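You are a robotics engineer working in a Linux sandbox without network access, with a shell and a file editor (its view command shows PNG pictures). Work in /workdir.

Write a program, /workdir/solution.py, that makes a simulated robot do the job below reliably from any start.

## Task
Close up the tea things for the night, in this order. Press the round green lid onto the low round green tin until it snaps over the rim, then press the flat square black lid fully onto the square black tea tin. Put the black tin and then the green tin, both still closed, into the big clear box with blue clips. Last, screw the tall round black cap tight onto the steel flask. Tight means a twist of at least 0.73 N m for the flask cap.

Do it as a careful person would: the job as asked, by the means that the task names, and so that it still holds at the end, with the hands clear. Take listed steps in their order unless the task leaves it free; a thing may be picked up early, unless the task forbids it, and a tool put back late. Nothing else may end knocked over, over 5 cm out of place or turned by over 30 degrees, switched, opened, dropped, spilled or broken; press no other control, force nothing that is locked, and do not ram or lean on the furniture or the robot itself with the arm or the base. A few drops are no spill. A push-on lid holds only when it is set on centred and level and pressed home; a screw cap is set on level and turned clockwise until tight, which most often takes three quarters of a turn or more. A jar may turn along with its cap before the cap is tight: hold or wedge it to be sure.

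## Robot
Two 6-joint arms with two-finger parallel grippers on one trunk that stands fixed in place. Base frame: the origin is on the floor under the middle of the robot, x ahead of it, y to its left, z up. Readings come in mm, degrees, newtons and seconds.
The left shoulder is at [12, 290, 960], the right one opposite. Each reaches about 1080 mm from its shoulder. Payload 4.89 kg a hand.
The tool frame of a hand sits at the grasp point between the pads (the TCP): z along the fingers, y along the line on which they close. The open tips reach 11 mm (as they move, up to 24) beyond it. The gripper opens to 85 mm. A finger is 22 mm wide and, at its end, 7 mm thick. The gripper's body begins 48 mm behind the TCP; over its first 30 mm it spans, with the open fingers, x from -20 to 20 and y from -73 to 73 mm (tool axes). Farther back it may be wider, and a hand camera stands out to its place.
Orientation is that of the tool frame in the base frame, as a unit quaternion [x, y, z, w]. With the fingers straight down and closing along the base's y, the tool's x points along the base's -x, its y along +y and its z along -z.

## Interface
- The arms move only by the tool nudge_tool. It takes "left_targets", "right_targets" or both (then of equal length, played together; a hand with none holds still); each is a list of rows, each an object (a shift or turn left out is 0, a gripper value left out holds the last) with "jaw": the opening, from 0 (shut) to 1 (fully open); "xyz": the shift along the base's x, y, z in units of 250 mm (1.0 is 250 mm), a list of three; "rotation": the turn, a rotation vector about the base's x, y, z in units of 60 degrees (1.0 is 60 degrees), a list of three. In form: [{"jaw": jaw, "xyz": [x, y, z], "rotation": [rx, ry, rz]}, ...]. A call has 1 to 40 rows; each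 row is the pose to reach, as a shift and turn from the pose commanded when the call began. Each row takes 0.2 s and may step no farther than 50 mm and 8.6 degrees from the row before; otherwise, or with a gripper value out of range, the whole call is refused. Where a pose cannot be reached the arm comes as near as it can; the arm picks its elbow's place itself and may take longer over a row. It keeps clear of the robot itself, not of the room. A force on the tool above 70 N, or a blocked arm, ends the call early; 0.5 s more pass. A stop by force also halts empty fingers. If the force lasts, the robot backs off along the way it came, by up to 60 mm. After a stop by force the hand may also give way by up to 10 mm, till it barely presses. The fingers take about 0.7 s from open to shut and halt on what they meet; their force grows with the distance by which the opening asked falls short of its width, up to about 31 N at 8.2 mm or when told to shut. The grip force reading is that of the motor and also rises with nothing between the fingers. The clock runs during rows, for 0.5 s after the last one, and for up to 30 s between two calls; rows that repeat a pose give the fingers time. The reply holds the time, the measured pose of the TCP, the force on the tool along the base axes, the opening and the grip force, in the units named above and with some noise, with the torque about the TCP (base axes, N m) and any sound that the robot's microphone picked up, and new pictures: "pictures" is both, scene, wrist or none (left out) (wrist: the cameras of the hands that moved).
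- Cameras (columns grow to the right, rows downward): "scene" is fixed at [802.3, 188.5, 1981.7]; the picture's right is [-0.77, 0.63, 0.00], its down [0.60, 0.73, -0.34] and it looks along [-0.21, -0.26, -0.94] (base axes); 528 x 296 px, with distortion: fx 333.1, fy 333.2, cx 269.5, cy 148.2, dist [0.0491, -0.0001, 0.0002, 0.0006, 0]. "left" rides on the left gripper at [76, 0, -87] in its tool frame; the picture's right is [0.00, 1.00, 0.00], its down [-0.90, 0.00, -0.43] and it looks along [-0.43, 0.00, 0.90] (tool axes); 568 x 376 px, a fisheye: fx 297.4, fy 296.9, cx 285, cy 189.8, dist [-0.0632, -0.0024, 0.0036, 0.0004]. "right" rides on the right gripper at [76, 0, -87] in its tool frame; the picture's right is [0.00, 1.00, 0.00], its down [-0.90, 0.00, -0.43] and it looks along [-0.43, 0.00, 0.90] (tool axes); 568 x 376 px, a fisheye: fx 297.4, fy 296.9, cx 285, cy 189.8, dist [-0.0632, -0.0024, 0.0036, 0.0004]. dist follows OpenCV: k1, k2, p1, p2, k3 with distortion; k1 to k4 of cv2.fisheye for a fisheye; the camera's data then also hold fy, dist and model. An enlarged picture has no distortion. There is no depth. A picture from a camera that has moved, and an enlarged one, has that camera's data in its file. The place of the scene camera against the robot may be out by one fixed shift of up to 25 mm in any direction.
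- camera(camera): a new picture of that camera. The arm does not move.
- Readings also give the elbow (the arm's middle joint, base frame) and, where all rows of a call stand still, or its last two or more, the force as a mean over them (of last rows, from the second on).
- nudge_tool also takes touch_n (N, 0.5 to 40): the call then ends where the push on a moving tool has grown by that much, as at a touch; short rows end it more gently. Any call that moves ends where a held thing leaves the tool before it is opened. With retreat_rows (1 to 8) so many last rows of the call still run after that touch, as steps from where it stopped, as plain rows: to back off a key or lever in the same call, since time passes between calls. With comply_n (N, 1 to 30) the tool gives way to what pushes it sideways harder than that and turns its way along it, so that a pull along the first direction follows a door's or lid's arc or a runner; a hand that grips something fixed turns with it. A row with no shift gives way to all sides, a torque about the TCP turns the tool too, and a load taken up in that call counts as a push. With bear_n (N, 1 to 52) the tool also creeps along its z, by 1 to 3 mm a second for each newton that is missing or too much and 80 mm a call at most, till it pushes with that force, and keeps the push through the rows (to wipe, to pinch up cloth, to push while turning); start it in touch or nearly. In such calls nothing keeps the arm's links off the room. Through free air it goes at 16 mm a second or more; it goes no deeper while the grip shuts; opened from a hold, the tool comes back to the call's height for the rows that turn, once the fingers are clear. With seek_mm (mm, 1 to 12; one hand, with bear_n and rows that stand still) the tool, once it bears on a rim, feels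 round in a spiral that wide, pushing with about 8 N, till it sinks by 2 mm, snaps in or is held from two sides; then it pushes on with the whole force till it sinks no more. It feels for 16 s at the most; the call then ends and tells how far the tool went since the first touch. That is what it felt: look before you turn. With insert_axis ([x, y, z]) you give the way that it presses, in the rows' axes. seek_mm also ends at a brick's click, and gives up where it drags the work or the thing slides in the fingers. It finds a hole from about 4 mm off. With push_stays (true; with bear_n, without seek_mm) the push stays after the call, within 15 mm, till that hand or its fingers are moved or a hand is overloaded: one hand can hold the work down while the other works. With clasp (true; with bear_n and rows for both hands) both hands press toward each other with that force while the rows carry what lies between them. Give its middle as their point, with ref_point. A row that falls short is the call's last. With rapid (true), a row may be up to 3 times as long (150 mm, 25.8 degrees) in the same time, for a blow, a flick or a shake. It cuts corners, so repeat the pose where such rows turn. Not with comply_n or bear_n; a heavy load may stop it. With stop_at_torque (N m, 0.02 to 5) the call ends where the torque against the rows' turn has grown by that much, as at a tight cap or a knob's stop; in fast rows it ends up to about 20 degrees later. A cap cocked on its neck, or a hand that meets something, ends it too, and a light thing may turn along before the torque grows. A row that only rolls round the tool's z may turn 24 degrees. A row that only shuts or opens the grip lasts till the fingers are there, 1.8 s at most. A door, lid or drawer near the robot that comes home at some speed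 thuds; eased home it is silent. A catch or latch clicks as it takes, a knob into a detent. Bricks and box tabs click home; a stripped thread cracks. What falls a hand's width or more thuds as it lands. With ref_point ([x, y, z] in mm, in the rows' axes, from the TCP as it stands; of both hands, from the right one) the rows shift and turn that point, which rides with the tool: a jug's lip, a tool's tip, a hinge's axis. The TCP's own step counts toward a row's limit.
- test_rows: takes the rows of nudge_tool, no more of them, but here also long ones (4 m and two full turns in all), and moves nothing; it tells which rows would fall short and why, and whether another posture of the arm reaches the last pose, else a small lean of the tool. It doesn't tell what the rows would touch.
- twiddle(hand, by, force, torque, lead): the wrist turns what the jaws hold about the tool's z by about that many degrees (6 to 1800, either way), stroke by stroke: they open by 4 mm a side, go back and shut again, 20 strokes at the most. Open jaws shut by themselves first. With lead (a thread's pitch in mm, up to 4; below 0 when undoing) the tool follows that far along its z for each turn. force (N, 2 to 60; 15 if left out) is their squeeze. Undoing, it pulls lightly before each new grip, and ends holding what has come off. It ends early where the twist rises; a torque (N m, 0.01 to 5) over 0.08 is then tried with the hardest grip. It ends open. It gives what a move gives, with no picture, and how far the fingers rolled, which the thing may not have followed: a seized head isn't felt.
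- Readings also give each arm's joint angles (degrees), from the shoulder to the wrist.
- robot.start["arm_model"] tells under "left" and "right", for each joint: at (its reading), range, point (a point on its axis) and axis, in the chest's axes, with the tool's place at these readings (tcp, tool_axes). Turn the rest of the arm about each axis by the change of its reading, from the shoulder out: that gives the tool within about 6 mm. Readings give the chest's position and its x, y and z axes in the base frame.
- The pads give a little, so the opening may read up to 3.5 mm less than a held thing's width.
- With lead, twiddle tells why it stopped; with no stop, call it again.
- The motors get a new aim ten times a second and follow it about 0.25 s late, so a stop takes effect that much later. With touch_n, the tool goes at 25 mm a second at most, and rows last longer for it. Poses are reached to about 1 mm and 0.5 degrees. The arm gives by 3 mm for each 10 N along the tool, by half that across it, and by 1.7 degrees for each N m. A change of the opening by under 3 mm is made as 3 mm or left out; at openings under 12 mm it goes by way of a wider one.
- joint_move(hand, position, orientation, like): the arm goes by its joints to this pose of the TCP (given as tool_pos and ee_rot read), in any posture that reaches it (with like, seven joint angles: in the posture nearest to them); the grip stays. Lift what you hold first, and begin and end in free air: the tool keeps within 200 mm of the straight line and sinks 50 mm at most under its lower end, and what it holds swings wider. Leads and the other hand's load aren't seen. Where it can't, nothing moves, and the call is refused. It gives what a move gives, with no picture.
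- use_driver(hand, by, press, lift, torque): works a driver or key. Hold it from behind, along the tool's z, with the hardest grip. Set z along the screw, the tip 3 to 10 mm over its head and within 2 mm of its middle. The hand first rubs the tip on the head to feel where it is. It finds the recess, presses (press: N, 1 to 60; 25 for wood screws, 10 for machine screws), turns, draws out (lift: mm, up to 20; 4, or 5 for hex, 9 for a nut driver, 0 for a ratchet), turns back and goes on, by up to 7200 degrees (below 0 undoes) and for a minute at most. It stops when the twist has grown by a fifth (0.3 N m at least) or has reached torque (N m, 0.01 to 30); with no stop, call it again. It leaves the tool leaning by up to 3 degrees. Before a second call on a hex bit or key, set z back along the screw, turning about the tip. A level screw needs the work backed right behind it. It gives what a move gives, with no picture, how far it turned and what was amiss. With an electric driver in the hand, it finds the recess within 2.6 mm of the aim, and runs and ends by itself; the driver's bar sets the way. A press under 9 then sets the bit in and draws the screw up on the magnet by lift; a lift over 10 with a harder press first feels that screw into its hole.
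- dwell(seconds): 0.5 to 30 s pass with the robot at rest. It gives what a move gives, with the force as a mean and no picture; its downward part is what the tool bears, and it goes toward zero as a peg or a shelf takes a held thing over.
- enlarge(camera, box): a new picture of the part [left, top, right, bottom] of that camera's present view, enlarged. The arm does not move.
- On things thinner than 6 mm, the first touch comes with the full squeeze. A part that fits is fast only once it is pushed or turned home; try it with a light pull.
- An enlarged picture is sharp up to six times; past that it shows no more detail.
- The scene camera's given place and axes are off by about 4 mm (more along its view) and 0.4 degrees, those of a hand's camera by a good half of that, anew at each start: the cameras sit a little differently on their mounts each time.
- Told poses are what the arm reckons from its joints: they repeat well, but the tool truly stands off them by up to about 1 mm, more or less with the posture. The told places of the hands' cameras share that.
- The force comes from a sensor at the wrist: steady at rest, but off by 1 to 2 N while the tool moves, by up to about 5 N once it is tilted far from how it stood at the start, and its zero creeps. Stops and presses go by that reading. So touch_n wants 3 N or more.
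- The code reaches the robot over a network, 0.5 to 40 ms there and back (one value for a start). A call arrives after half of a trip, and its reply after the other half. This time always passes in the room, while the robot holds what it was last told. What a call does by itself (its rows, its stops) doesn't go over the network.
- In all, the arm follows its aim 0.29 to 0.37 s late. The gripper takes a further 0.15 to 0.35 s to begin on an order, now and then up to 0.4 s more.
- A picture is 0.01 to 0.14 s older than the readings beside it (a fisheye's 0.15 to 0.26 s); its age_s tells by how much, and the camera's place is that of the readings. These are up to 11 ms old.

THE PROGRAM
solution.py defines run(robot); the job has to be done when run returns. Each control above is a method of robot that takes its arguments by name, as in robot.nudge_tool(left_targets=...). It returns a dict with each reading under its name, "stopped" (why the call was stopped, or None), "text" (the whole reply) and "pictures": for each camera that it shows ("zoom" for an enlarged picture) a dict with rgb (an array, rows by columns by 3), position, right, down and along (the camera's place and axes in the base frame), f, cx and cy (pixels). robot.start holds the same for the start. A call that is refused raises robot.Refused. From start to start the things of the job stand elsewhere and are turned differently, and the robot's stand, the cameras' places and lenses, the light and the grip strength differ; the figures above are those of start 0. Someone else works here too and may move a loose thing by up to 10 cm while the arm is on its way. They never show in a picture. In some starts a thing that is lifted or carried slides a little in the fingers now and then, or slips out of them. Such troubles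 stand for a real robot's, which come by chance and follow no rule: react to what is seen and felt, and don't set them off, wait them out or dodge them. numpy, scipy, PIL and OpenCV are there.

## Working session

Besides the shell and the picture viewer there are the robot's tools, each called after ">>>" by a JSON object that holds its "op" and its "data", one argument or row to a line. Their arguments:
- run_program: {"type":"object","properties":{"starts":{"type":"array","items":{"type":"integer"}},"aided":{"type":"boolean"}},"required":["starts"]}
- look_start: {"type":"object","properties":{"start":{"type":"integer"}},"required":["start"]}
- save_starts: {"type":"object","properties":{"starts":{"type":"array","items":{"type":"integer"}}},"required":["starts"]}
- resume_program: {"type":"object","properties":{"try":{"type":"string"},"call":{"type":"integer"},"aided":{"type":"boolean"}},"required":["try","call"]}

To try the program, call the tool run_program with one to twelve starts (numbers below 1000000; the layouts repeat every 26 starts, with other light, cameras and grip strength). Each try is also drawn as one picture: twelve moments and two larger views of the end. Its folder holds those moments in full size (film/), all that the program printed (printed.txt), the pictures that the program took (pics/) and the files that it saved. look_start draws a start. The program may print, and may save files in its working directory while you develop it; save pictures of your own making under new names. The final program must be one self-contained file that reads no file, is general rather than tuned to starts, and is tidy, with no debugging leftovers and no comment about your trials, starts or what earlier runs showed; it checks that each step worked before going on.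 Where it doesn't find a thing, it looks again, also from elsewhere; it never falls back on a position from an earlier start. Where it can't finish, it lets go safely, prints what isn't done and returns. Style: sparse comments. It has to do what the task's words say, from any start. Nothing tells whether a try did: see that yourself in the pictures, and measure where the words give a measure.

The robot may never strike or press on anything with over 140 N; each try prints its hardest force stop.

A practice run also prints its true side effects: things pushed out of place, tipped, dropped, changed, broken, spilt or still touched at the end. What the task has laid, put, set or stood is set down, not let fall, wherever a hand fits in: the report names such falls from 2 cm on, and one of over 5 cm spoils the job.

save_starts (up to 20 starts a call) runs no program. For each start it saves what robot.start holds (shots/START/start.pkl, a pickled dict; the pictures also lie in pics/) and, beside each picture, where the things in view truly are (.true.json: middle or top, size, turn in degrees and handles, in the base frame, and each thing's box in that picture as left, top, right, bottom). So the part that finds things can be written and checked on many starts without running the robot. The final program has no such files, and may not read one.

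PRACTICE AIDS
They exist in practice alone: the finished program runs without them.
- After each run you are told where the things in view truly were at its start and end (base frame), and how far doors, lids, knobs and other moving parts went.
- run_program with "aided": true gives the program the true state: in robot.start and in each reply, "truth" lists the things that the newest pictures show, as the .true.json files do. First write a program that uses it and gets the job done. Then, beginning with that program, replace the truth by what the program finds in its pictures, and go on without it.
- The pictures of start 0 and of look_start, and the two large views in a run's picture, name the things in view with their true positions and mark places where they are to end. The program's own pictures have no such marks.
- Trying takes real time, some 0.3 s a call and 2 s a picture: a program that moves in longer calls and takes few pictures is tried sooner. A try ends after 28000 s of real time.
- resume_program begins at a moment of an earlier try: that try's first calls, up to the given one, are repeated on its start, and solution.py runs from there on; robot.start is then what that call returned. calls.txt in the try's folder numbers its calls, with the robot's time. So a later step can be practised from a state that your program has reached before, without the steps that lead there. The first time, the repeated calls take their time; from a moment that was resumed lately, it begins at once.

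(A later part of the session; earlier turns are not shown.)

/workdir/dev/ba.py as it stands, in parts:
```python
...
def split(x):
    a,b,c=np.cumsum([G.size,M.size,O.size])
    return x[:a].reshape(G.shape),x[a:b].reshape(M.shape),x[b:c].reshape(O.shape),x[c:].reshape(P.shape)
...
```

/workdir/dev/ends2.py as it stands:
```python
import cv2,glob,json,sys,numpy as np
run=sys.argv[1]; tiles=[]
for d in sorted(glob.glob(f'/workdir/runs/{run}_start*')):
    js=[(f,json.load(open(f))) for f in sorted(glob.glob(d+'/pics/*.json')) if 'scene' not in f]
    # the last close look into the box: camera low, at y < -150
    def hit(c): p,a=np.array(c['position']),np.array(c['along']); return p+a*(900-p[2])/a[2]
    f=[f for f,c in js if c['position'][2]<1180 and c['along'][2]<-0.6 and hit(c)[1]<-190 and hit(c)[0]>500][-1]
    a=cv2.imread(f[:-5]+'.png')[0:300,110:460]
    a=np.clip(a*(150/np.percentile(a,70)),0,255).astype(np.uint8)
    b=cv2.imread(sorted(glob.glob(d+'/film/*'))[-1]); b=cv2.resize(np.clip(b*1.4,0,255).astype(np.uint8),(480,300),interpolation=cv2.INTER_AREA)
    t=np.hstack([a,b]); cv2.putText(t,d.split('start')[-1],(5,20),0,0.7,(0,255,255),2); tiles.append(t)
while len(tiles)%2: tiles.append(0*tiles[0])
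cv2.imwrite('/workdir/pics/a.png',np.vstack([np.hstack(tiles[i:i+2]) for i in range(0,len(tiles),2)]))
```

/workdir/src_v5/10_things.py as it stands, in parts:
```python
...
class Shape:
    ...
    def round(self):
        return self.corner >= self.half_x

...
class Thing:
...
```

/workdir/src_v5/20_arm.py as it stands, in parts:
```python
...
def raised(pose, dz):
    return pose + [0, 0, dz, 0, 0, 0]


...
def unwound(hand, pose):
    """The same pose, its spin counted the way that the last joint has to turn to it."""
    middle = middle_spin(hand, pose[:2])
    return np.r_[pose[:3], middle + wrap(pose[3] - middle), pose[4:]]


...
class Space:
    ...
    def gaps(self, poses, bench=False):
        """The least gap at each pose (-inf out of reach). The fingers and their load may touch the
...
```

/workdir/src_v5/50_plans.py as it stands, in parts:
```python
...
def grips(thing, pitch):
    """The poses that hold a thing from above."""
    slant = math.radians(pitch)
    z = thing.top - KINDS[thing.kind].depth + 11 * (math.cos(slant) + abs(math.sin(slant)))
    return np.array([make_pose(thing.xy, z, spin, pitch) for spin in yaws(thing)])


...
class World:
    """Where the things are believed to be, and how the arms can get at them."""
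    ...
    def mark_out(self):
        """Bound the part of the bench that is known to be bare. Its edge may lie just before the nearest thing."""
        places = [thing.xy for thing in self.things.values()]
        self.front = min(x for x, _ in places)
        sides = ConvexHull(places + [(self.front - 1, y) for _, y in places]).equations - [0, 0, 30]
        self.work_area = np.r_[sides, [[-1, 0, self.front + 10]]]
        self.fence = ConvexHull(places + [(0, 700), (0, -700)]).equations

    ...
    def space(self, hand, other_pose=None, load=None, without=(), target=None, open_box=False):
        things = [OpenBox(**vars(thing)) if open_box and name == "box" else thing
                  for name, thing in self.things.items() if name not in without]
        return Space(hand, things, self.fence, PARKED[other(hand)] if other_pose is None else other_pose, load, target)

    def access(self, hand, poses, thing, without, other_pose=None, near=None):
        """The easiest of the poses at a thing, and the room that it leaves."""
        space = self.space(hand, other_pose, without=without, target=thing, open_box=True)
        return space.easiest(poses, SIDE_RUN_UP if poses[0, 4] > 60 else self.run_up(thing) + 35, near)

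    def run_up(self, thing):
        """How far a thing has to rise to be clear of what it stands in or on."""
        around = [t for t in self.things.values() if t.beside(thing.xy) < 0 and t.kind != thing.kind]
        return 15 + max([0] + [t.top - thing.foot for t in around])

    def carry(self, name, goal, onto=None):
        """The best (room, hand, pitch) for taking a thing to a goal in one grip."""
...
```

>>> {"op": "run_program", "data": {
  "starts": [172,173,174,175,176,177,178,179,180,181,182,183]
}}

```text
start 172: the program ran to its end; ended at 577 s after 296 calls; force stops 0; side effects: none; picture: runs/047_start172/film.png
truly, at the start (base frame, mm): matcha tin middle [787.0, 94.0, 872.0], turned 140.0 degrees; tea tin middle [887.0, 256.0, 906.0], turned 37.0 degrees; clip box middle [796.0, -300.0, 900.0], turned -90.0 degrees; steel flask middle [1005.0, 234.0, 990.0], turned 89.0 degrees
truly, at the end (base frame, mm): matcha tin middle [812.0, -322.0, 883.0], turned 35.0 degrees; tea tin middle [711.0, -255.0, 910.0], turned -90.0 degrees; clip box middle [796.0, -300.0, 900.0], turned -90.0 degrees; steel flask middle [1011.0, 235.0, 990.0], turned 89.0 degrees
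truly, parts that move: left box clip turns from 0 (shut) to 198 (open) degrees: 196.7 at the start, 196.7 to 196.7 on the way, 196.7 at the end; right box clip turns from 0 (shut) to 198 (open) degrees: 196.7 at the start, 196.7 to 196.7 on the way, 196.7 at the end; middle bench drawer slides from 0 (shut) to 340 (open) mm: 0 at the start, 0 to 0 on the way, 0 at the end; left bench drawer slides from 0 (shut) to 340 (open) mm: 0 at the start, 0 to 0 on the way, 0 at the end
Done.

start 173: the program ran to its end; ended at 496 s after 238 calls; force stops 0; side effects: none; picture: runs/047_start173/film.png
truly, at the start (base frame, mm): matcha tin middle [369.0, 146.0, 872.0], turned -10.0 degrees; tea tin middle [788.0, 303.0, 906.0], turned 144.0 degrees; clip box middle [546.0, -350.0, 900.0], turned -90.0 degrees; steel flask middle [817.0, -177.0, 990.0], turned 137.0 degrees; left box clip middle [550.0, -236.0, 922.0], turned to 196.7 degrees (shut 0.0, open 198.0); flask cap middle [500.0, -120.0, 873.0], turned -90.0 degrees; lid middle [400.0, 270.0, 859.0], turned -90.0 degrees; matcha tin lid middle [350.0, -40.0, 856.0], turned -90.0 degrees; china spoon middle [478.0, -386.0, 859.0], turned 178.0 degrees; right box clip middle [550.0, -463.0, 922.0], turned to 196.7 degrees (shut 0.0, open 198.0); paper-wrapped straw middle [572.0, -349.0, 857.0], turned 0.0 degrees; black straw middle [597.0, -352.0, 864.0], turned -52.0 degrees; black straw middle [610.0, -350.0, 864.0], turned -50.0 degrees; black straw middle [583.0, -363.0, 857.0], turned 2.0 degrees; black straw middle [619.0, -343.0, 864.0], turned -50.0 degrees
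truly, at the end (base frame, mm): matcha tin middle [554.0, -373.0, 883.0], turned 50.0 degrees; tea tin middle [462.0, -304.0, 910.0], turned 90.0 degrees; clip box middle [546.0, -350.0, 900.0], turned -90.0 degrees; steel flask middle [820.0, -179.0, 990.0], turned 135.0 degrees; whisk tube lid middle [400.0, 800.0, 949.0], turned -90.0 degrees; lid middle [462.0, -304.0, 962.0], turned -180.0 degrees; bamboo whisk middle [400.0, 800.0, 902.0], turned -90.0 degrees; right box clip middle [550.0, -463.0, 922.0], turned to 196.7 degrees (shut 0.0, open 198.0); whisk tube middle [400.0, 800.0, 901.0], turned -90.0 degrees
truly, parts that move: left box clip turns from 0 (shut) to 198 (open) degrees: 196.7 at the start, 196.7 to 196.7 on the way, 196.7 at the end; right box clip turns from 0 (shut) to 198 (open) degrees: 196.7 at the start, 196.7 to 196.7 on the way, 196.7 at the end
Done.

start 174: the program ran to its end; ended at 1069 s after 488 calls; force stops 0; side effects: none; picture: runs/047_start174/film.png
truly, at the start (base frame, mm): matcha tin middle [660.0, 200.0, 872.0], turned 108.0 degrees; tea tin middle [861.0, 120.0, 906.0], turned -66.0 degrees; clip box middle [846.0, -300.0, 900.0], turned -90.0 degrees; steel flask middle [755.0, 59.0, 990.0], turned -8.0 degrees
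truly, at the end (base frame, mm): matcha tin middle [854.0, -324.0, 883.0], turned 152.0 degrees; tea tin middle [762.0, -254.0, 910.0], turned 0.0 degrees; clip box middle [846.0, -300.0, 900.0], turned -90.0 degrees; steel flask middle [756.0, 59.0, 990.0], turned -7.0 degrees
truly, parts that move: left box clip turns from 0 (shut) to 198 (open) degrees: 196.7 at the start, 196.7 to 196.7 on the way, 196.7 at the end; middle bench drawer slides from 0 (shut) to 340 (open) mm: 0 at the start, 0 to 0 on the way, 0 at the end; left bench drawer slides from 0 (shut) to 340 (open) mm: 0 at the start, 0 to 0 on the way, 0 at the end; right box clip turns from 0 (shut) to 198 (open) degrees: 196.7 at the start, 196.7 to 196.7 on the way, 196.7 at the end
Trouble: the left arm was stopped in row 23 (left hand): the held thing left the tool; the commanded pose is now the measured one.
Trouble: the left arm was stopped in row 16 (left hand): the held thing left the tool; the commanded pose is now the measured one.
Trouble: the left arm fell short.
Done.

start 175: the program ran to its end; ended at 518 s after 270 calls; force stops 0; side effects: none; picture: runs/047_start175/film.png
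truly, at the start (base frame, mm): matcha tin middle [527.0, 101.0, 872.0], turned -3.0 degrees; tea tin middle [629.0, 108.0, 906.0], turned -60.0 degrees; clip box middle [646.0, -350.0, 900.0], turned -90.0 degrees; steel flask middle [983.0, -21.0, 990.0], turned -59.0 degrees; left box clip middle [650.0, -237.0, 922.0], turned to 196.7 degrees (shut 0.0, open 198.0); flask cap middle [600.0, -120.0, 873.0], turned -90.0 degrees; matcha tin lid middle [450.0, -40.0, 856.0], turned -90.0 degrees; lid middle [500.0, 270.0, 859.0], turned -90.0 degrees
truly, at the end (base frame, mm): matcha tin middle [658.0, -374.0, 883.0], turned 73.0 degrees; tea tin middle [562.0, -305.0, 910.0], turned 0.0 degrees; clip box middle [646.0, -350.0, 900.0], turned -90.0 degrees; steel flask middle [983.0, -23.0, 990.0], turned -60.0 degrees
truly, parts that move: left box clip turns from 0 (shut) to 198 (open) degrees: 196.7 at the start, 196.7 to 196.7 on the way, 196.7 at the end; right box clip turns from 0 (shut) to 198 (open) degrees: 196.7 at the start, 196.7 to 196.7 on the way, 196.7 at the end; middle bench drawer slides from 0 (shut) to 340 (open) mm: 0 at the start, 0 to 0 on the way, 0 at the end; left bench drawer slides from 0 (shut) to 340 (open) mm: 0 at the start, 0 to 0 on the way, 0 at the end
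Done.

start 176: the program ran to its end; ended at 527 s after 273 calls; force stops 0; side effects: none; picture: runs/047_start176/film.png
truly, at the start (base frame, mm): matcha tin middle [720.0, 121.0, 872.0], turned 11.0 degrees; tea tin middle [795.0, 411.0, 906.0], turned -47.0 degrees; clip box middle [796.0, -250.0, 900.0], turned -90.0 degrees; steel flask middle [965.0, 193.0, 990.0], turned 3.0 degrees
truly, at the end (base frame, mm): matcha tin middle [808.0, -272.0, 883.0], turned -79.0 degrees; tea tin middle [712.0, -204.0, 910.0], turned -180.0 degrees; clip box middle [796.0, -250.0, 900.0], turned -90.0 degrees; steel flask middle [966.0, 194.0, 990.0], turned 3.0 degrees
truly, parts that move: left box clip turns from 0 (shut) to 198 (open) degrees: 196.7 at the start, 196.7 to 196.7 on the way, 196.7 at the end; right box clip turns from 0 (shut) to 198 (open) degrees: 196.7 at the start, 196.7 to 196.7 on the way, 196.7 at the end; middle bench drawer slides from 0 (shut) to 340 (open) mm: 0 at the start, 0 to 0 on the way, 0 at the end; left bench drawer slides from 0 (shut) to 340 (open) mm: 0 at the start, 0 to 0 on the way, 0 at the end
Done.

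start 177: the program ran to its end; ended at 524 s after 263 calls; force stops 0; side effects: none; picture: runs/047_start177/film.png
truly, at the start (base frame, mm): matcha tin middle [480.0, 284.0, 872.0], turned -83.0 degrees; tea tin middle [795.0, 416.0, 906.0], turned -176.0 degrees; clip box middle [746.0, -300.0, 900.0], turned -90.0 degrees; steel flask middle [934.0, 182.0, 990.0], turned 24.0 degrees
truly, at the end (base frame, mm): matcha tin middle [757.0, -324.0, 883.0], turned -23.0 degrees; tea tin middle [662.0, -256.0, 910.0], turned 90.0 degrees; clip box middle [746.0, -300.0, 900.0], turned -90.0 degrees; steel flask middle [932.0, 182.0, 990.0], turned 24.0 degrees
truly, parts that move: left box clip turns from 0 (shut) to 198 (open) degrees: 196.7 at the start, 196.7 to 196.7 on the way, 196.7 at the end; right box clip turns from 0 (shut) to 198 (open) degrees: 196.7 at the start, 196.7 to 196.7 on the way, 196.7 at the end; middle bench drawer slides from 0 (shut) to 340 (open) mm: 0 at the start, 0 to 0 on the way, 0 at the end; left bench drawer slides from 0 (shut) to 340 (open) mm: 0 at the start, 0 to 0 on the way, 0 at the end
Done.

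start 178: the program ran to its end; ended at 534 s after 276 calls; force stops 0; side effects: none; picture: runs/047_start178/film.png
truly, at the start (base frame, mm): matcha tin middle [544.0, 83.0, 872.0], turned 169.0 degrees; tea tin middle [816.0, 100.0, 906.0], turned 78.0 degrees; clip box middle [746.0, -350.0, 900.0], turned -90.0 degrees; steel flask middle [1009.0, 147.0, 990.0], turned 160.0 degrees; left box clip middle [750.0, -237.0, 922.0], turned to 196.7 degrees (shut 0.0, open 198.0); china spoon middle [678.0, -386.0, 859.0], turned 178.0 degrees; flask cap middle [700.0, -120.0, 873.0], turned -90.0 degrees; matcha tin lid middle [550.0, -40.0, 856.0], turned -90.0 degrees
truly, at the end (base frame, mm): matcha tin middle [752.0, -373.0, 883.0], turned -116.0 degrees; tea tin middle [662.0, -304.0, 910.0], turned -1.0 degrees; clip box middle [746.0, -350.0, 900.0], turned -90.0 degrees; steel flask middle [1009.0, 145.0, 990.0], turned 157.0 degrees
truly, parts that move: left box clip turns from 0 (shut) to 198 (open) degrees: 196.7 at the start, 196.7 to 196.7 on the way, 196.7 at the end; middle bench drawer slides from 0 (shut) to 340 (open) mm: 0 at the start, 0 to 0 on the way, 0 at the end; right box clip turns from 0 (shut) to 198 (open) degrees: 196.7 at the start, 196.7 to 196.7 on the way, 196.7 at the end
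Done.

start 179: the program ran to its end; ended at 625 s after 341 calls; force stops 0; side effects: none; picture: runs/047_start179/film.png
truly, at the start (base frame, mm): matcha tin middle [671.0, 234.0, 872.0], turned 128.0 degrees; tea tin middle [776.0, 482.0, 906.0], turned 106.0 degrees; clip box middle [746.0, -250.0, 900.0], turned -90.0 degrees; steel flask middle [970.0, -97.0, 990.0], turned 95.0 degrees; lid middle [600.0, 370.0, 859.0], turned -90.0 degrees; matcha tin lid middle [550.0, 60.0, 856.0], turned -90.0 degrees; left box clip middle [750.0, -137.0, 922.0], turned to 196.7 degrees (shut 0.0, open 198.0)
truly, at the end (base frame, mm): matcha tin middle [760.0, -274.0, 883.0], turned 98.0 degrees; tea tin middle [660.0, -206.0, 910.0], turned 0.0 degrees; clip box middle [746.0, -250.0, 900.0], turned -90.0 degrees; steel flask middle [971.0, -100.0, 990.0], turned 91.0 degrees
truly, parts that move: left box clip turns from 0 (shut) to 198 (open) degrees: 196.7 at the start, 196.7 to 196.7 on the way, 196.7 at the end; right box clip turns from 0 (shut) to 198 (open) degrees: 196.7 at the start, 196.7 to 196.7 on the way, 196.7 at the end; middle bench drawer slides from 0 (shut) to 340 (open) mm: 0 at the start, 0 to 0 on the way, 0 at the end
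Done.

start 180: the program ran to its end; ended at 598 s after 289 calls; force stops 0; side effects: none; picture: runs/047_start180/film.png
truly, at the start (base frame, mm): matcha tin middle [648.0, 255.0, 872.0], turned -57.0 degrees; tea tin middle [834.0, 355.0, 906.0], turned 68.0 degrees; clip box middle [746.0, -250.0, 900.0], turned -90.0 degrees; steel flask middle [780.0, 141.0, 990.0], turned -20.0 degrees; matcha tin lid middle [550.0, 60.0, 856.0], turned -90.0 degrees
truly, at the end (base frame, mm): matcha tin middle [754.0, -273.0, 883.0], turned -57.0 degrees; tea tin middle [662.0, -207.0, 910.0], turned 0.0 degrees; clip box middle [746.0, -250.0, 900.0], turned -90.0 degrees; steel flask middle [781.0, 141.0, 990.0], turned -23.0 degrees
truly, parts that move: left box clip turns from 0 (shut) to 198 (open) degrees: 196.7 at the start, 196.7 to 196.7 on the way, 196.7 at the end; right box clip turns from 0 (shut) to 198 (open) degrees: 196.7 at the start, 196.7 to 196.7 on the way, 196.7 at the end
Trouble: the left hand has no room at the closed black tin.
Done.

start 181: the program ran to its end; ended at 542 s after 265 calls; force stops 0; side effects: none; picture: runs/047_start181/film.png
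truly, at the start (base frame, mm): matcha tin middle [409.0, 319.0, 872.0], turned -172.0 degrees; tea tin middle [812.0, 380.0, 906.0], turned -131.0 degrees; clip box middle [696.0, -300.0, 900.0], turned -90.0 degrees; steel flask middle [874.0, 235.0, 990.0], turned -89.0 degrees
truly, at the end (base frame, mm): matcha tin middle [707.0, -324.0, 883.0], turned -127.0 degrees; tea tin middle [612.0, -257.0, 910.0], turned 90.0 degrees; clip box middle [696.0, -300.0, 900.0], turned -90.0 degrees; steel flask middle [874.0, 234.0, 990.0], turned -91.0 degrees
truly, parts that move: left box clip turns from 0 (shut) to 198 (open) degrees: 196.7 at the start, 196.7 to 196.7 on the way, 196.7 at the end; right box clip turns from 0 (shut) to 198 (open) degrees: 196.7 at the start, 196.7 to 196.7 on the way, 196.7 at the end; middle bench drawer slides from 0 (shut) to 340 (open) mm: 0 at the start, 0 to 0 on the way, 0 at the end; left bench drawer slides from 0 (shut) to 340 (open) mm: 0 at the start, 0 to 0 on the way, 0 at the end
Done.

start 182: the program ran to its end; ended at 519 s after 276 calls; force stops 0; side effects: none; picture: runs/047_start182/film.png
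truly, at the start (base frame, mm): matcha tin middle [563.0, 86.0, 872.0], turned -176.0 degrees; tea tin middle [753.0, 196.0, 906.0], turned 65.0 degrees; clip box middle [796.0, -350.0, 900.0], turned -90.0 degrees; steel flask middle [939.0, -90.0, 990.0], turned 61.0 degrees
truly, at the end (base frame, mm): matcha tin middle [803.0, -374.0, 883.0], turned -101.0 degrees; tea tin middle [711.0, -304.0, 910.0], turned 90.0 degrees; clip box middle [796.0, -350.0, 900.0], turned -90.0 degrees; steel flask middle [937.0, -91.0, 990.0], turned 61.0 degrees
truly, parts that move: left box clip turns from 0 (shut) to 198 (open) degrees: 196.7 at the start, 196.7 to 196.7 on the way, 196.7 at the end; middle bench drawer slides from 0 (shut) to 340 (open) mm: 0 at the start, 0 to 0 on the way, 0 at the end; right box clip turns from 0 (shut) to 198 (open) degrees: 196.7 at the start, 196.7 to 196.7 on the way, 196.7 at the end
Done.

start 183: the program ran to its end; ended at 510 s after 249 calls; force stops 0; side effects: none; picture: runs/047_start183/film.png
truly, at the start (base frame, mm): matcha tin middle [516.0, 189.0, 872.0], turned -163.0 degrees; tea tin middle [773.0, 457.0, 906.0], turned -29.0 degrees; clip box middle [696.0, -300.0, 900.0], turned -90.0 degrees; steel flask middle [837.0, 8.0, 990.0], turned 176.0 degrees; lid middle [550.0, 320.0, 859.0], turned -90.0 degrees; matcha tin lid middle [500.0, 10.0, 856.0], turned -90.0 degrees
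truly, at the end (base frame, mm): matcha tin middle [709.0, -324.0, 883.0], turned -102.0 degrees; tea tin middle [611.0, -256.0, 910.0], turned -90.0 degrees; clip box middle [696.0, -300.0, 900.0], turned -90.0 degrees; steel flask middle [839.0, 5.0, 990.0], turned 179.0 degrees
truly, parts that move: left box clip turns from 0 (shut) to 198 (open) degrees: 196.7 at the start, 196.7 to 196.7 on the way, 196.7 at the end; right box clip turns from 0 (shut) to 198 (open) degrees: 196.7 at the start, 196.7 to 196.7 on the way, 196.7 at the end; middle bench drawer slides from 0 (shut) to 340 (open) mm: 0 at the start, 0 to 0 on the way, 0 at the end
Done.
```

```bash
cd /workdir && rm -f pics/a.png && python dev/ends2.py 047 && python - <<'E'
import glob
from PIL import Image, ImageDraw
fs = sorted(glob.glob('runs/047_start174/pics/*_*.png'))[3:]
print(len(fs))
W,H=236,156
im = Image.new('RGB',(W*8,H*((len(fs)+7)//8)))
for i,f in enumerate(fs):
    p=Image.open(f).resize((W,H)); ImageDraw.Draw(p).text((5,5),f.split('/')[-1][:-4],fill=(255,255,0)); im.paste(p,(W*(i%8),H*(i//8)))
im.save('pics/b174.png')
E
```

```text
76
```

View /workdir/pics/a.png

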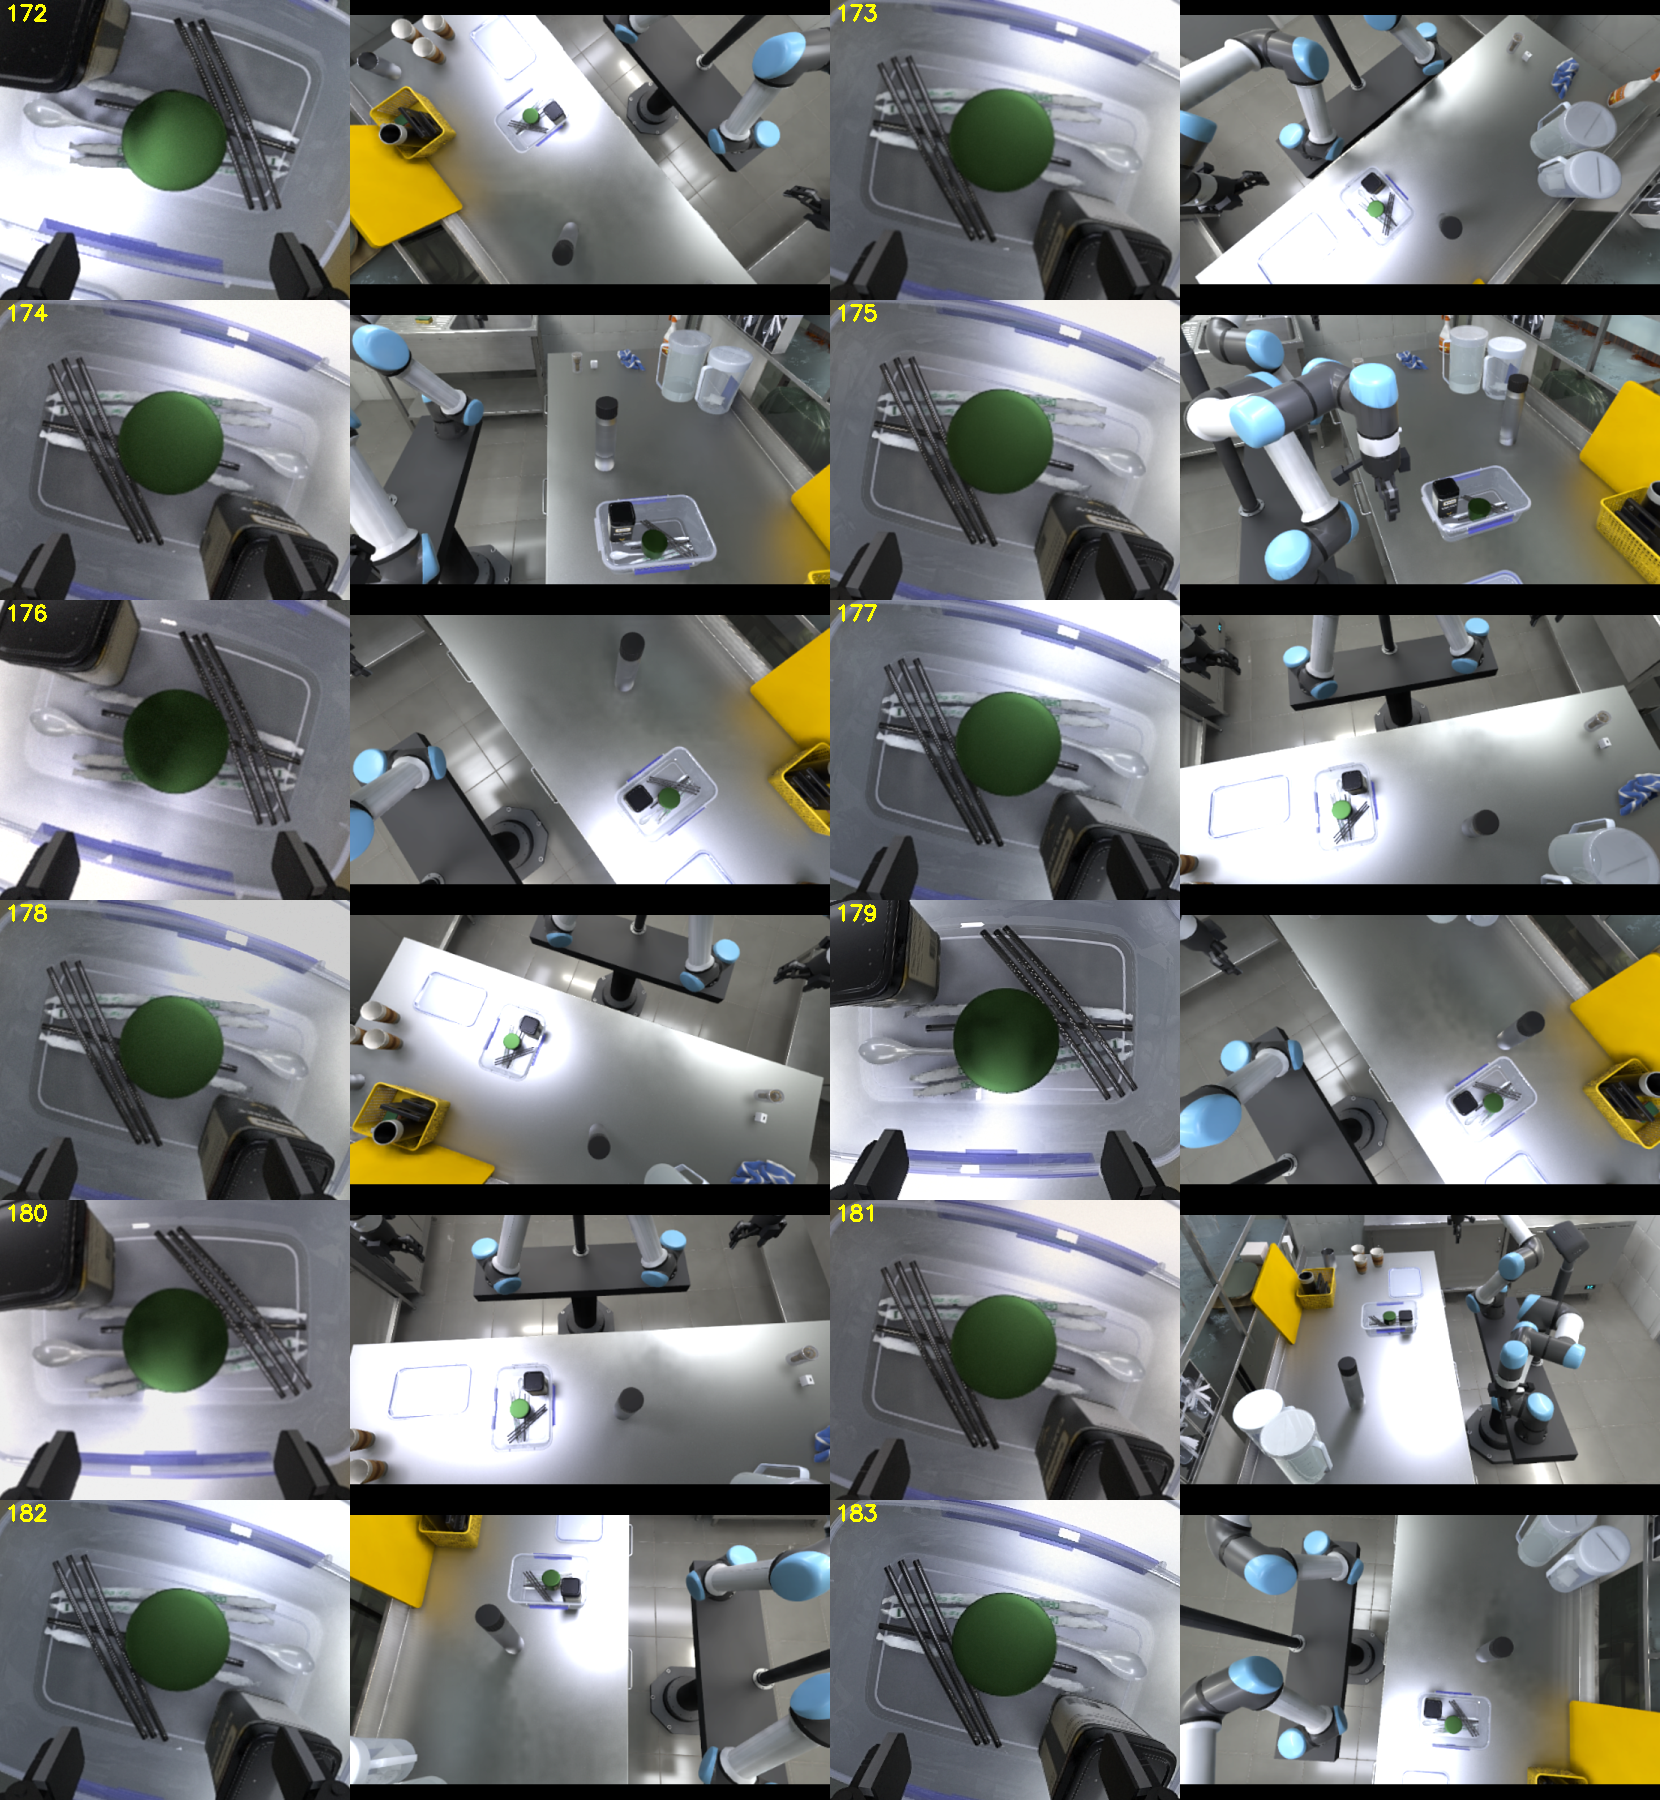

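View /workdir/pics/b174.png

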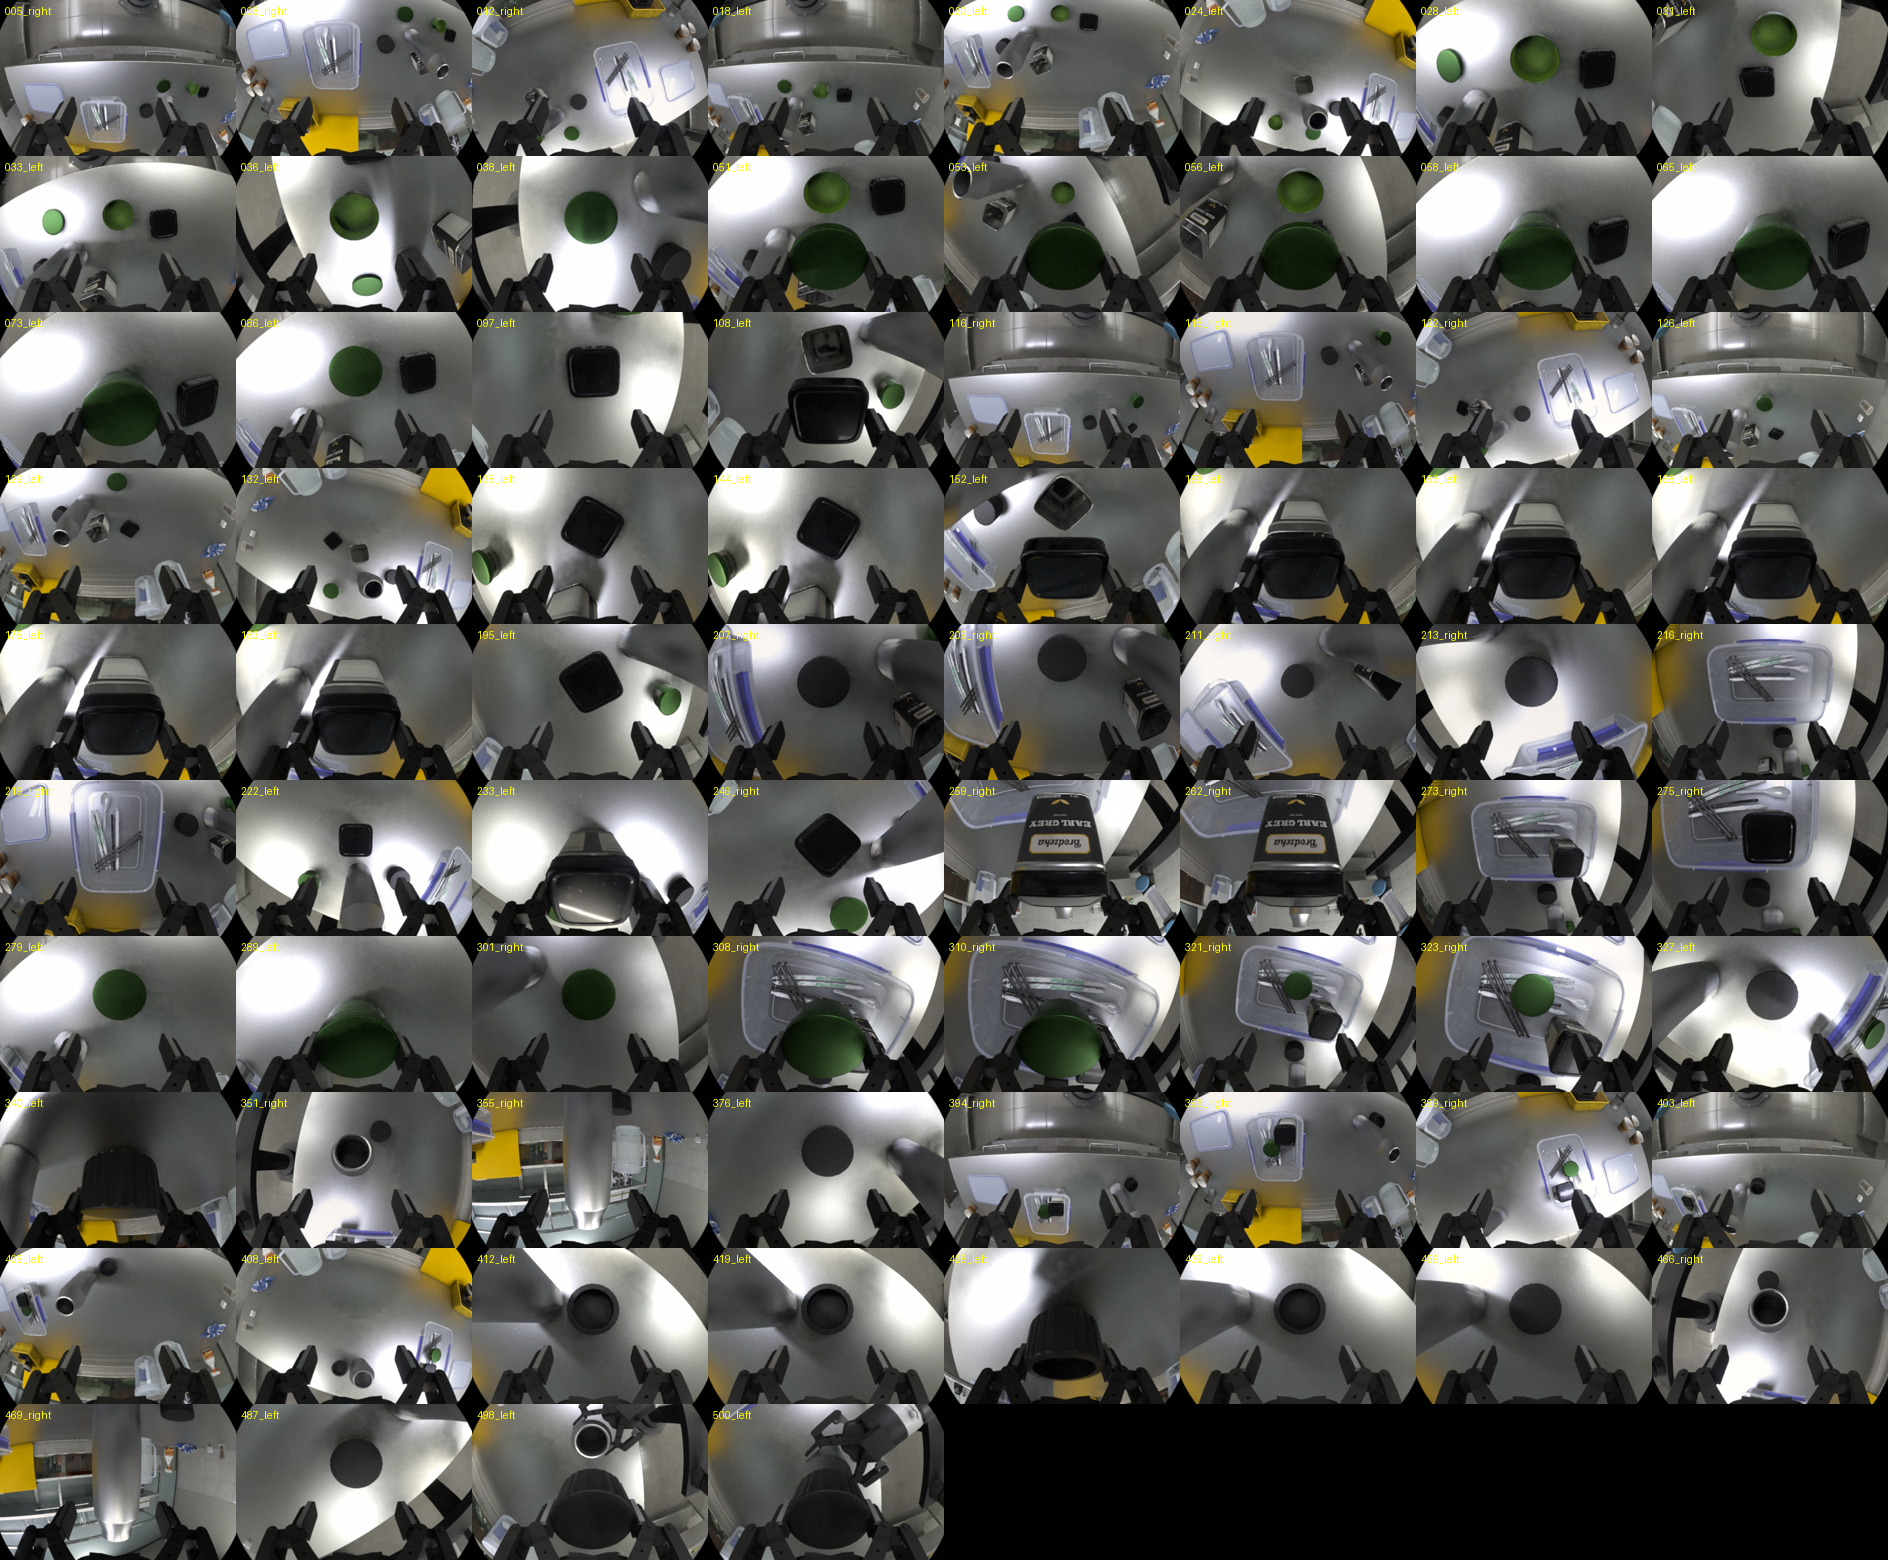

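```bash
cd /workdir && cat > dev/noroom.py <<'E'
import sys; sys.path.insert(0,'/workdir')
import numpy as np, solution as s
from dataclasses import replace
B=s.BENCH
cases={169:dict(g=(494,424),b=(811,297,-73),box=(746,-250),f=(743,185),cap=(700,-20),goal=(662,-204)),
       180:dict(g=(648,255),b=(834,355,68),box=(746,-250),f=(780,141),cap=(700,-20),goal=(662,-207))}
for n,c in cases.items():
    w=s.World()
    w.things.update({'green tin':s.Thing('closed green tin',*c['g'],0,B),'black tin':s.Thing('closed black tin',*c['b'],B),
      'box':s.Thing('box',*c['box'],90,B),'flask':s.Thing('flask',*c['f'],0,B),'cap':s.Thing('cap',*c['cap'],0,B)})
    w.mark_out()
    for dx,dy in ((0,0),(-3,3),(3,-3),(-6,6)):
        goal=s.Thing('closed black tin',c['goal'][0]+dx,c['goal'][1]+dy,90,s.BOX_FLOOR)
        print(n,dx,dy,w.carry('black tin',goal), [round(float(w.access('left',s.grips(goal,p),goal,['black tin'])[0]),1) for p in s.PITCHES])
    goal=s.Thing('closed black tin',*c['goal'],90,s.BOX_FLOOR)
    for p in (0,12,-12):
        P=np.array([s.unwound('left',q) for q in s.grips(goal,p)])
        sp=w.space('left',without=['black tin'],target=goal,open_box=True)
        print(' pitch',p,[ (int(q[3]),[round(float(sp.gaps(s.raised(q,dz))[0]),1) for dz in (0,22,70,w.run_up(goal)+35)]) for q in P])
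E
OMP_NUM_THREADS=1 python dev/noroom.py; cat src/10_things.py | head -90
```

```text
169 0 0 (np.float64(8.0), 'left', 12) [-inf, 8.0, 8.0, 8.0, 8.0, 8.0, 8.0]
169 -3 3 (np.float64(11.0), 'left', 12) [-inf, 11.0, 11.0, 11.0, 11.0, 11.0, 11.0]
169 3 -3 (-inf, None, 0) [-inf, -inf, -inf, 8.3, 8.3, 8.3, 8.3]
169 -6 6 (np.float64(14.0), 'left', 12) [-inf, 14.0, 14.0, 14.0, 14.0, 13.7, 14.0]
 pitch 0 [(90, [8.0, 18.8, -inf, -inf]), (-180, [3.6, 16.9, -inf, -inf]), (-90, [8.0, 18.8, -inf, -inf]), (0, [3.6, 16.9, -inf, -inf])]
 pitch 12 [(90, [-inf, -inf, -inf, -inf]), (-180, [-inf, -inf, -inf, -inf]), (-90, [8.0, 19.5, 40.0, 40.0]), (0, [5.3, 18.3, 40.0, 40.0])]
 pitch -12 [(90, [8.0, 19.5, 40.0, 40.0]), (-180, [5.3, 18.3, 40.0, 40.0]), (-90, [-inf, -inf, -inf, -inf]), (0, [-inf, -inf, -inf, -inf])]
180 0 0 (np.float64(8.0), 'left', 24) [-inf, -inf, -inf, 8.0, 8.0, 8.0, 8.0]
180 -3 3 (np.float64(11.0), 'left', 12) [-inf, 11.0, 11.0, 11.0, 11.0, 11.0, 11.0]
180 3 -3 (np.float64(8.347185758989632), 'left', 24) [-inf, -inf, -inf, 8.3, 8.3, 8.3, 8.3]
180 -6 6 (np.float64(14.0), 'left', 12) [-inf, 14.0, 14.0, 14.0, 14.0, 13.3, 14.0]
 pitch 0 [(90, [8.0, 18.8, -inf, -inf]), (-180, [3.6, 16.9, -inf, -inf]), (-90, [8.0, 18.8, -inf, -inf]), (0, [3.6, 16.9, -inf, -inf])]
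 pitch 12 [(90, [-inf, -inf, -inf, -inf]), (-180, [-inf, -inf, -inf, -inf]), (-90, [8.0, 19.5, 40.0, -inf]), (0, [5.3, 18.3, 40.0, -inf])]
 pitch -12 [(90, [8.0, 19.5, 40.0, -inf]), (-180, [5.3, 18.3, 40.0, -inf]), (-90, [-inf, -inf, -inf, -inf]), (0, [-inf, -inf, -inf, -inf])]


# ---------------------------------------------------------------- things

@dataclass(frozen=True)
class Shape:
    """An upright prism with a rounded rectangle for its outline (mm)."""
    half_x: float
    half_y: float
    corner: float
    height: float

    @property
    def round(self):
        return self.corner >= self.half_x

    @property
    def period(self):
        return 90.0 if self.half_x == self.half_y else 180.0

    def outline(self, count):
        """Evenly spaced points of the outline, and their outward normals."""
        a, b, c = self.half_x - self.corner, self.half_y - self.corner, self.corner
        angle = np.radians(np.concatenate([np.linspace(q, q + 90, 31) for q in (0, 90, 180, 270)] + [[360]]))
        centre = np.repeat([[a, b], [-a, b], [-a, -b], [a, -b], [a, b]], [31, 31, 31, 31, 1], axis=0)
        points = centre + c * np.c_[np.cos(angle), np.sin(angle)]
        run = np.r_[0, np.cumsum(np.linalg.norm(np.diff(points, axis=0), axis=1) + 1e-9)]
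        at = (np.arange(count) + 0.5) / count * run[-1]
        angle = np.interp(at, run, angle)
        points = np.c_[np.interp(at, run, points[:, 0]), np.interp(at, run, points[:, 1])]
        return points, np.c_[np.cos(angle), np.sin(angle)]

    def distance(self, x, y):
        x, y = np.abs(x) - self.half_x + self.corner, np.abs(y) - self.half_y + self.corner
        return np.hypot(np.maximum(x, 0), np.maximum(y, 0)) + np.minimum(np.maximum(x, y), 0) - self.corner


def disc(diameter, height):
    return Shape(diameter / 2, diameter / 2, diameter / 2, height)


def square(side, corner, height):
    return Shape(side / 2, side / 2, corner, height)


@dataclass(frozen=True)
class Kind:
    body: Shape         # what a finger meets
    rim: Shape          # the top edge that a camera sees, at its height
    colour: str
    hem: Shape = None   # a cover's lower edge, or the inner edge of the box's rim
    depth: float = 0.0  # how far below the top the fingertips grip


KINDS = {
    "green lid": Kind(disc(79, 13), disc(77.1, 12.3), "green", disc(76.6, -0.7), 11),
    "green tin": Kind(disc(72, 44), disc(71.1, 43.6), "green"),
    "closed green tin": Kind(disc(79, 48), disc(77.1, 47.2), "green", disc(76.6, 34.2), 22),
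    "black lid": Kind(square(82, 14, 18), square(74.8, 14.8, 17.4), "black", square(77.3, 15.5, 1.1), 16),
    "black tin": Kind(square(74, 12, 113), square(70.6, 13.9, 112.4), "hollow"),
    "closed black tin": Kind(square(82, 14, 116), square(74.8, 14.8, 115.8), "black", square(77.3, 15.5, 99.5), 26),
    "cap": Kind(disc(75, 46), disc(74.8, 44.4), "black", disc(75, 0), 27),
    "flask": Kind(disc(78, 280), disc(47.2, 279), "black"),
    "closed flask": Kind(disc(78, 307), disc(74.8, 305.4), "black", disc(75, 261), 27),
    "lying cap": Kind(Shape(23, 37.5, 2, 75), Shape(22.5, 37.6, 4, 37.5), "black", None, 42),
    "box": Kind(Shape(170, 118, 35, 100), Shape(165, 112.8, 39, 89.5), "clear", Shape(157, 104.7, 34, 89.5)),
}
COVERS = {"green tin": "green lid", "black tin": "black lid", "flask": "cap"}
POSTURES = {"cap": ("cap", "lying cap"), "lying cap": ("lying cap", "cap")}
BOX_INSIDE = Shape(135, 85, 25, 0)
BOX_FLARE = 0.15


@dataclass(frozen=True)
class Thing:
    kind: str
    x: float
    y: float
    yaw: float = 0.0
    foot: float = BENCH

    @property
    def body(self):
        return KINDS[self.kind].body

    @property
    def rim(self):
        return KINDS[self.kind].rim

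    @property
```

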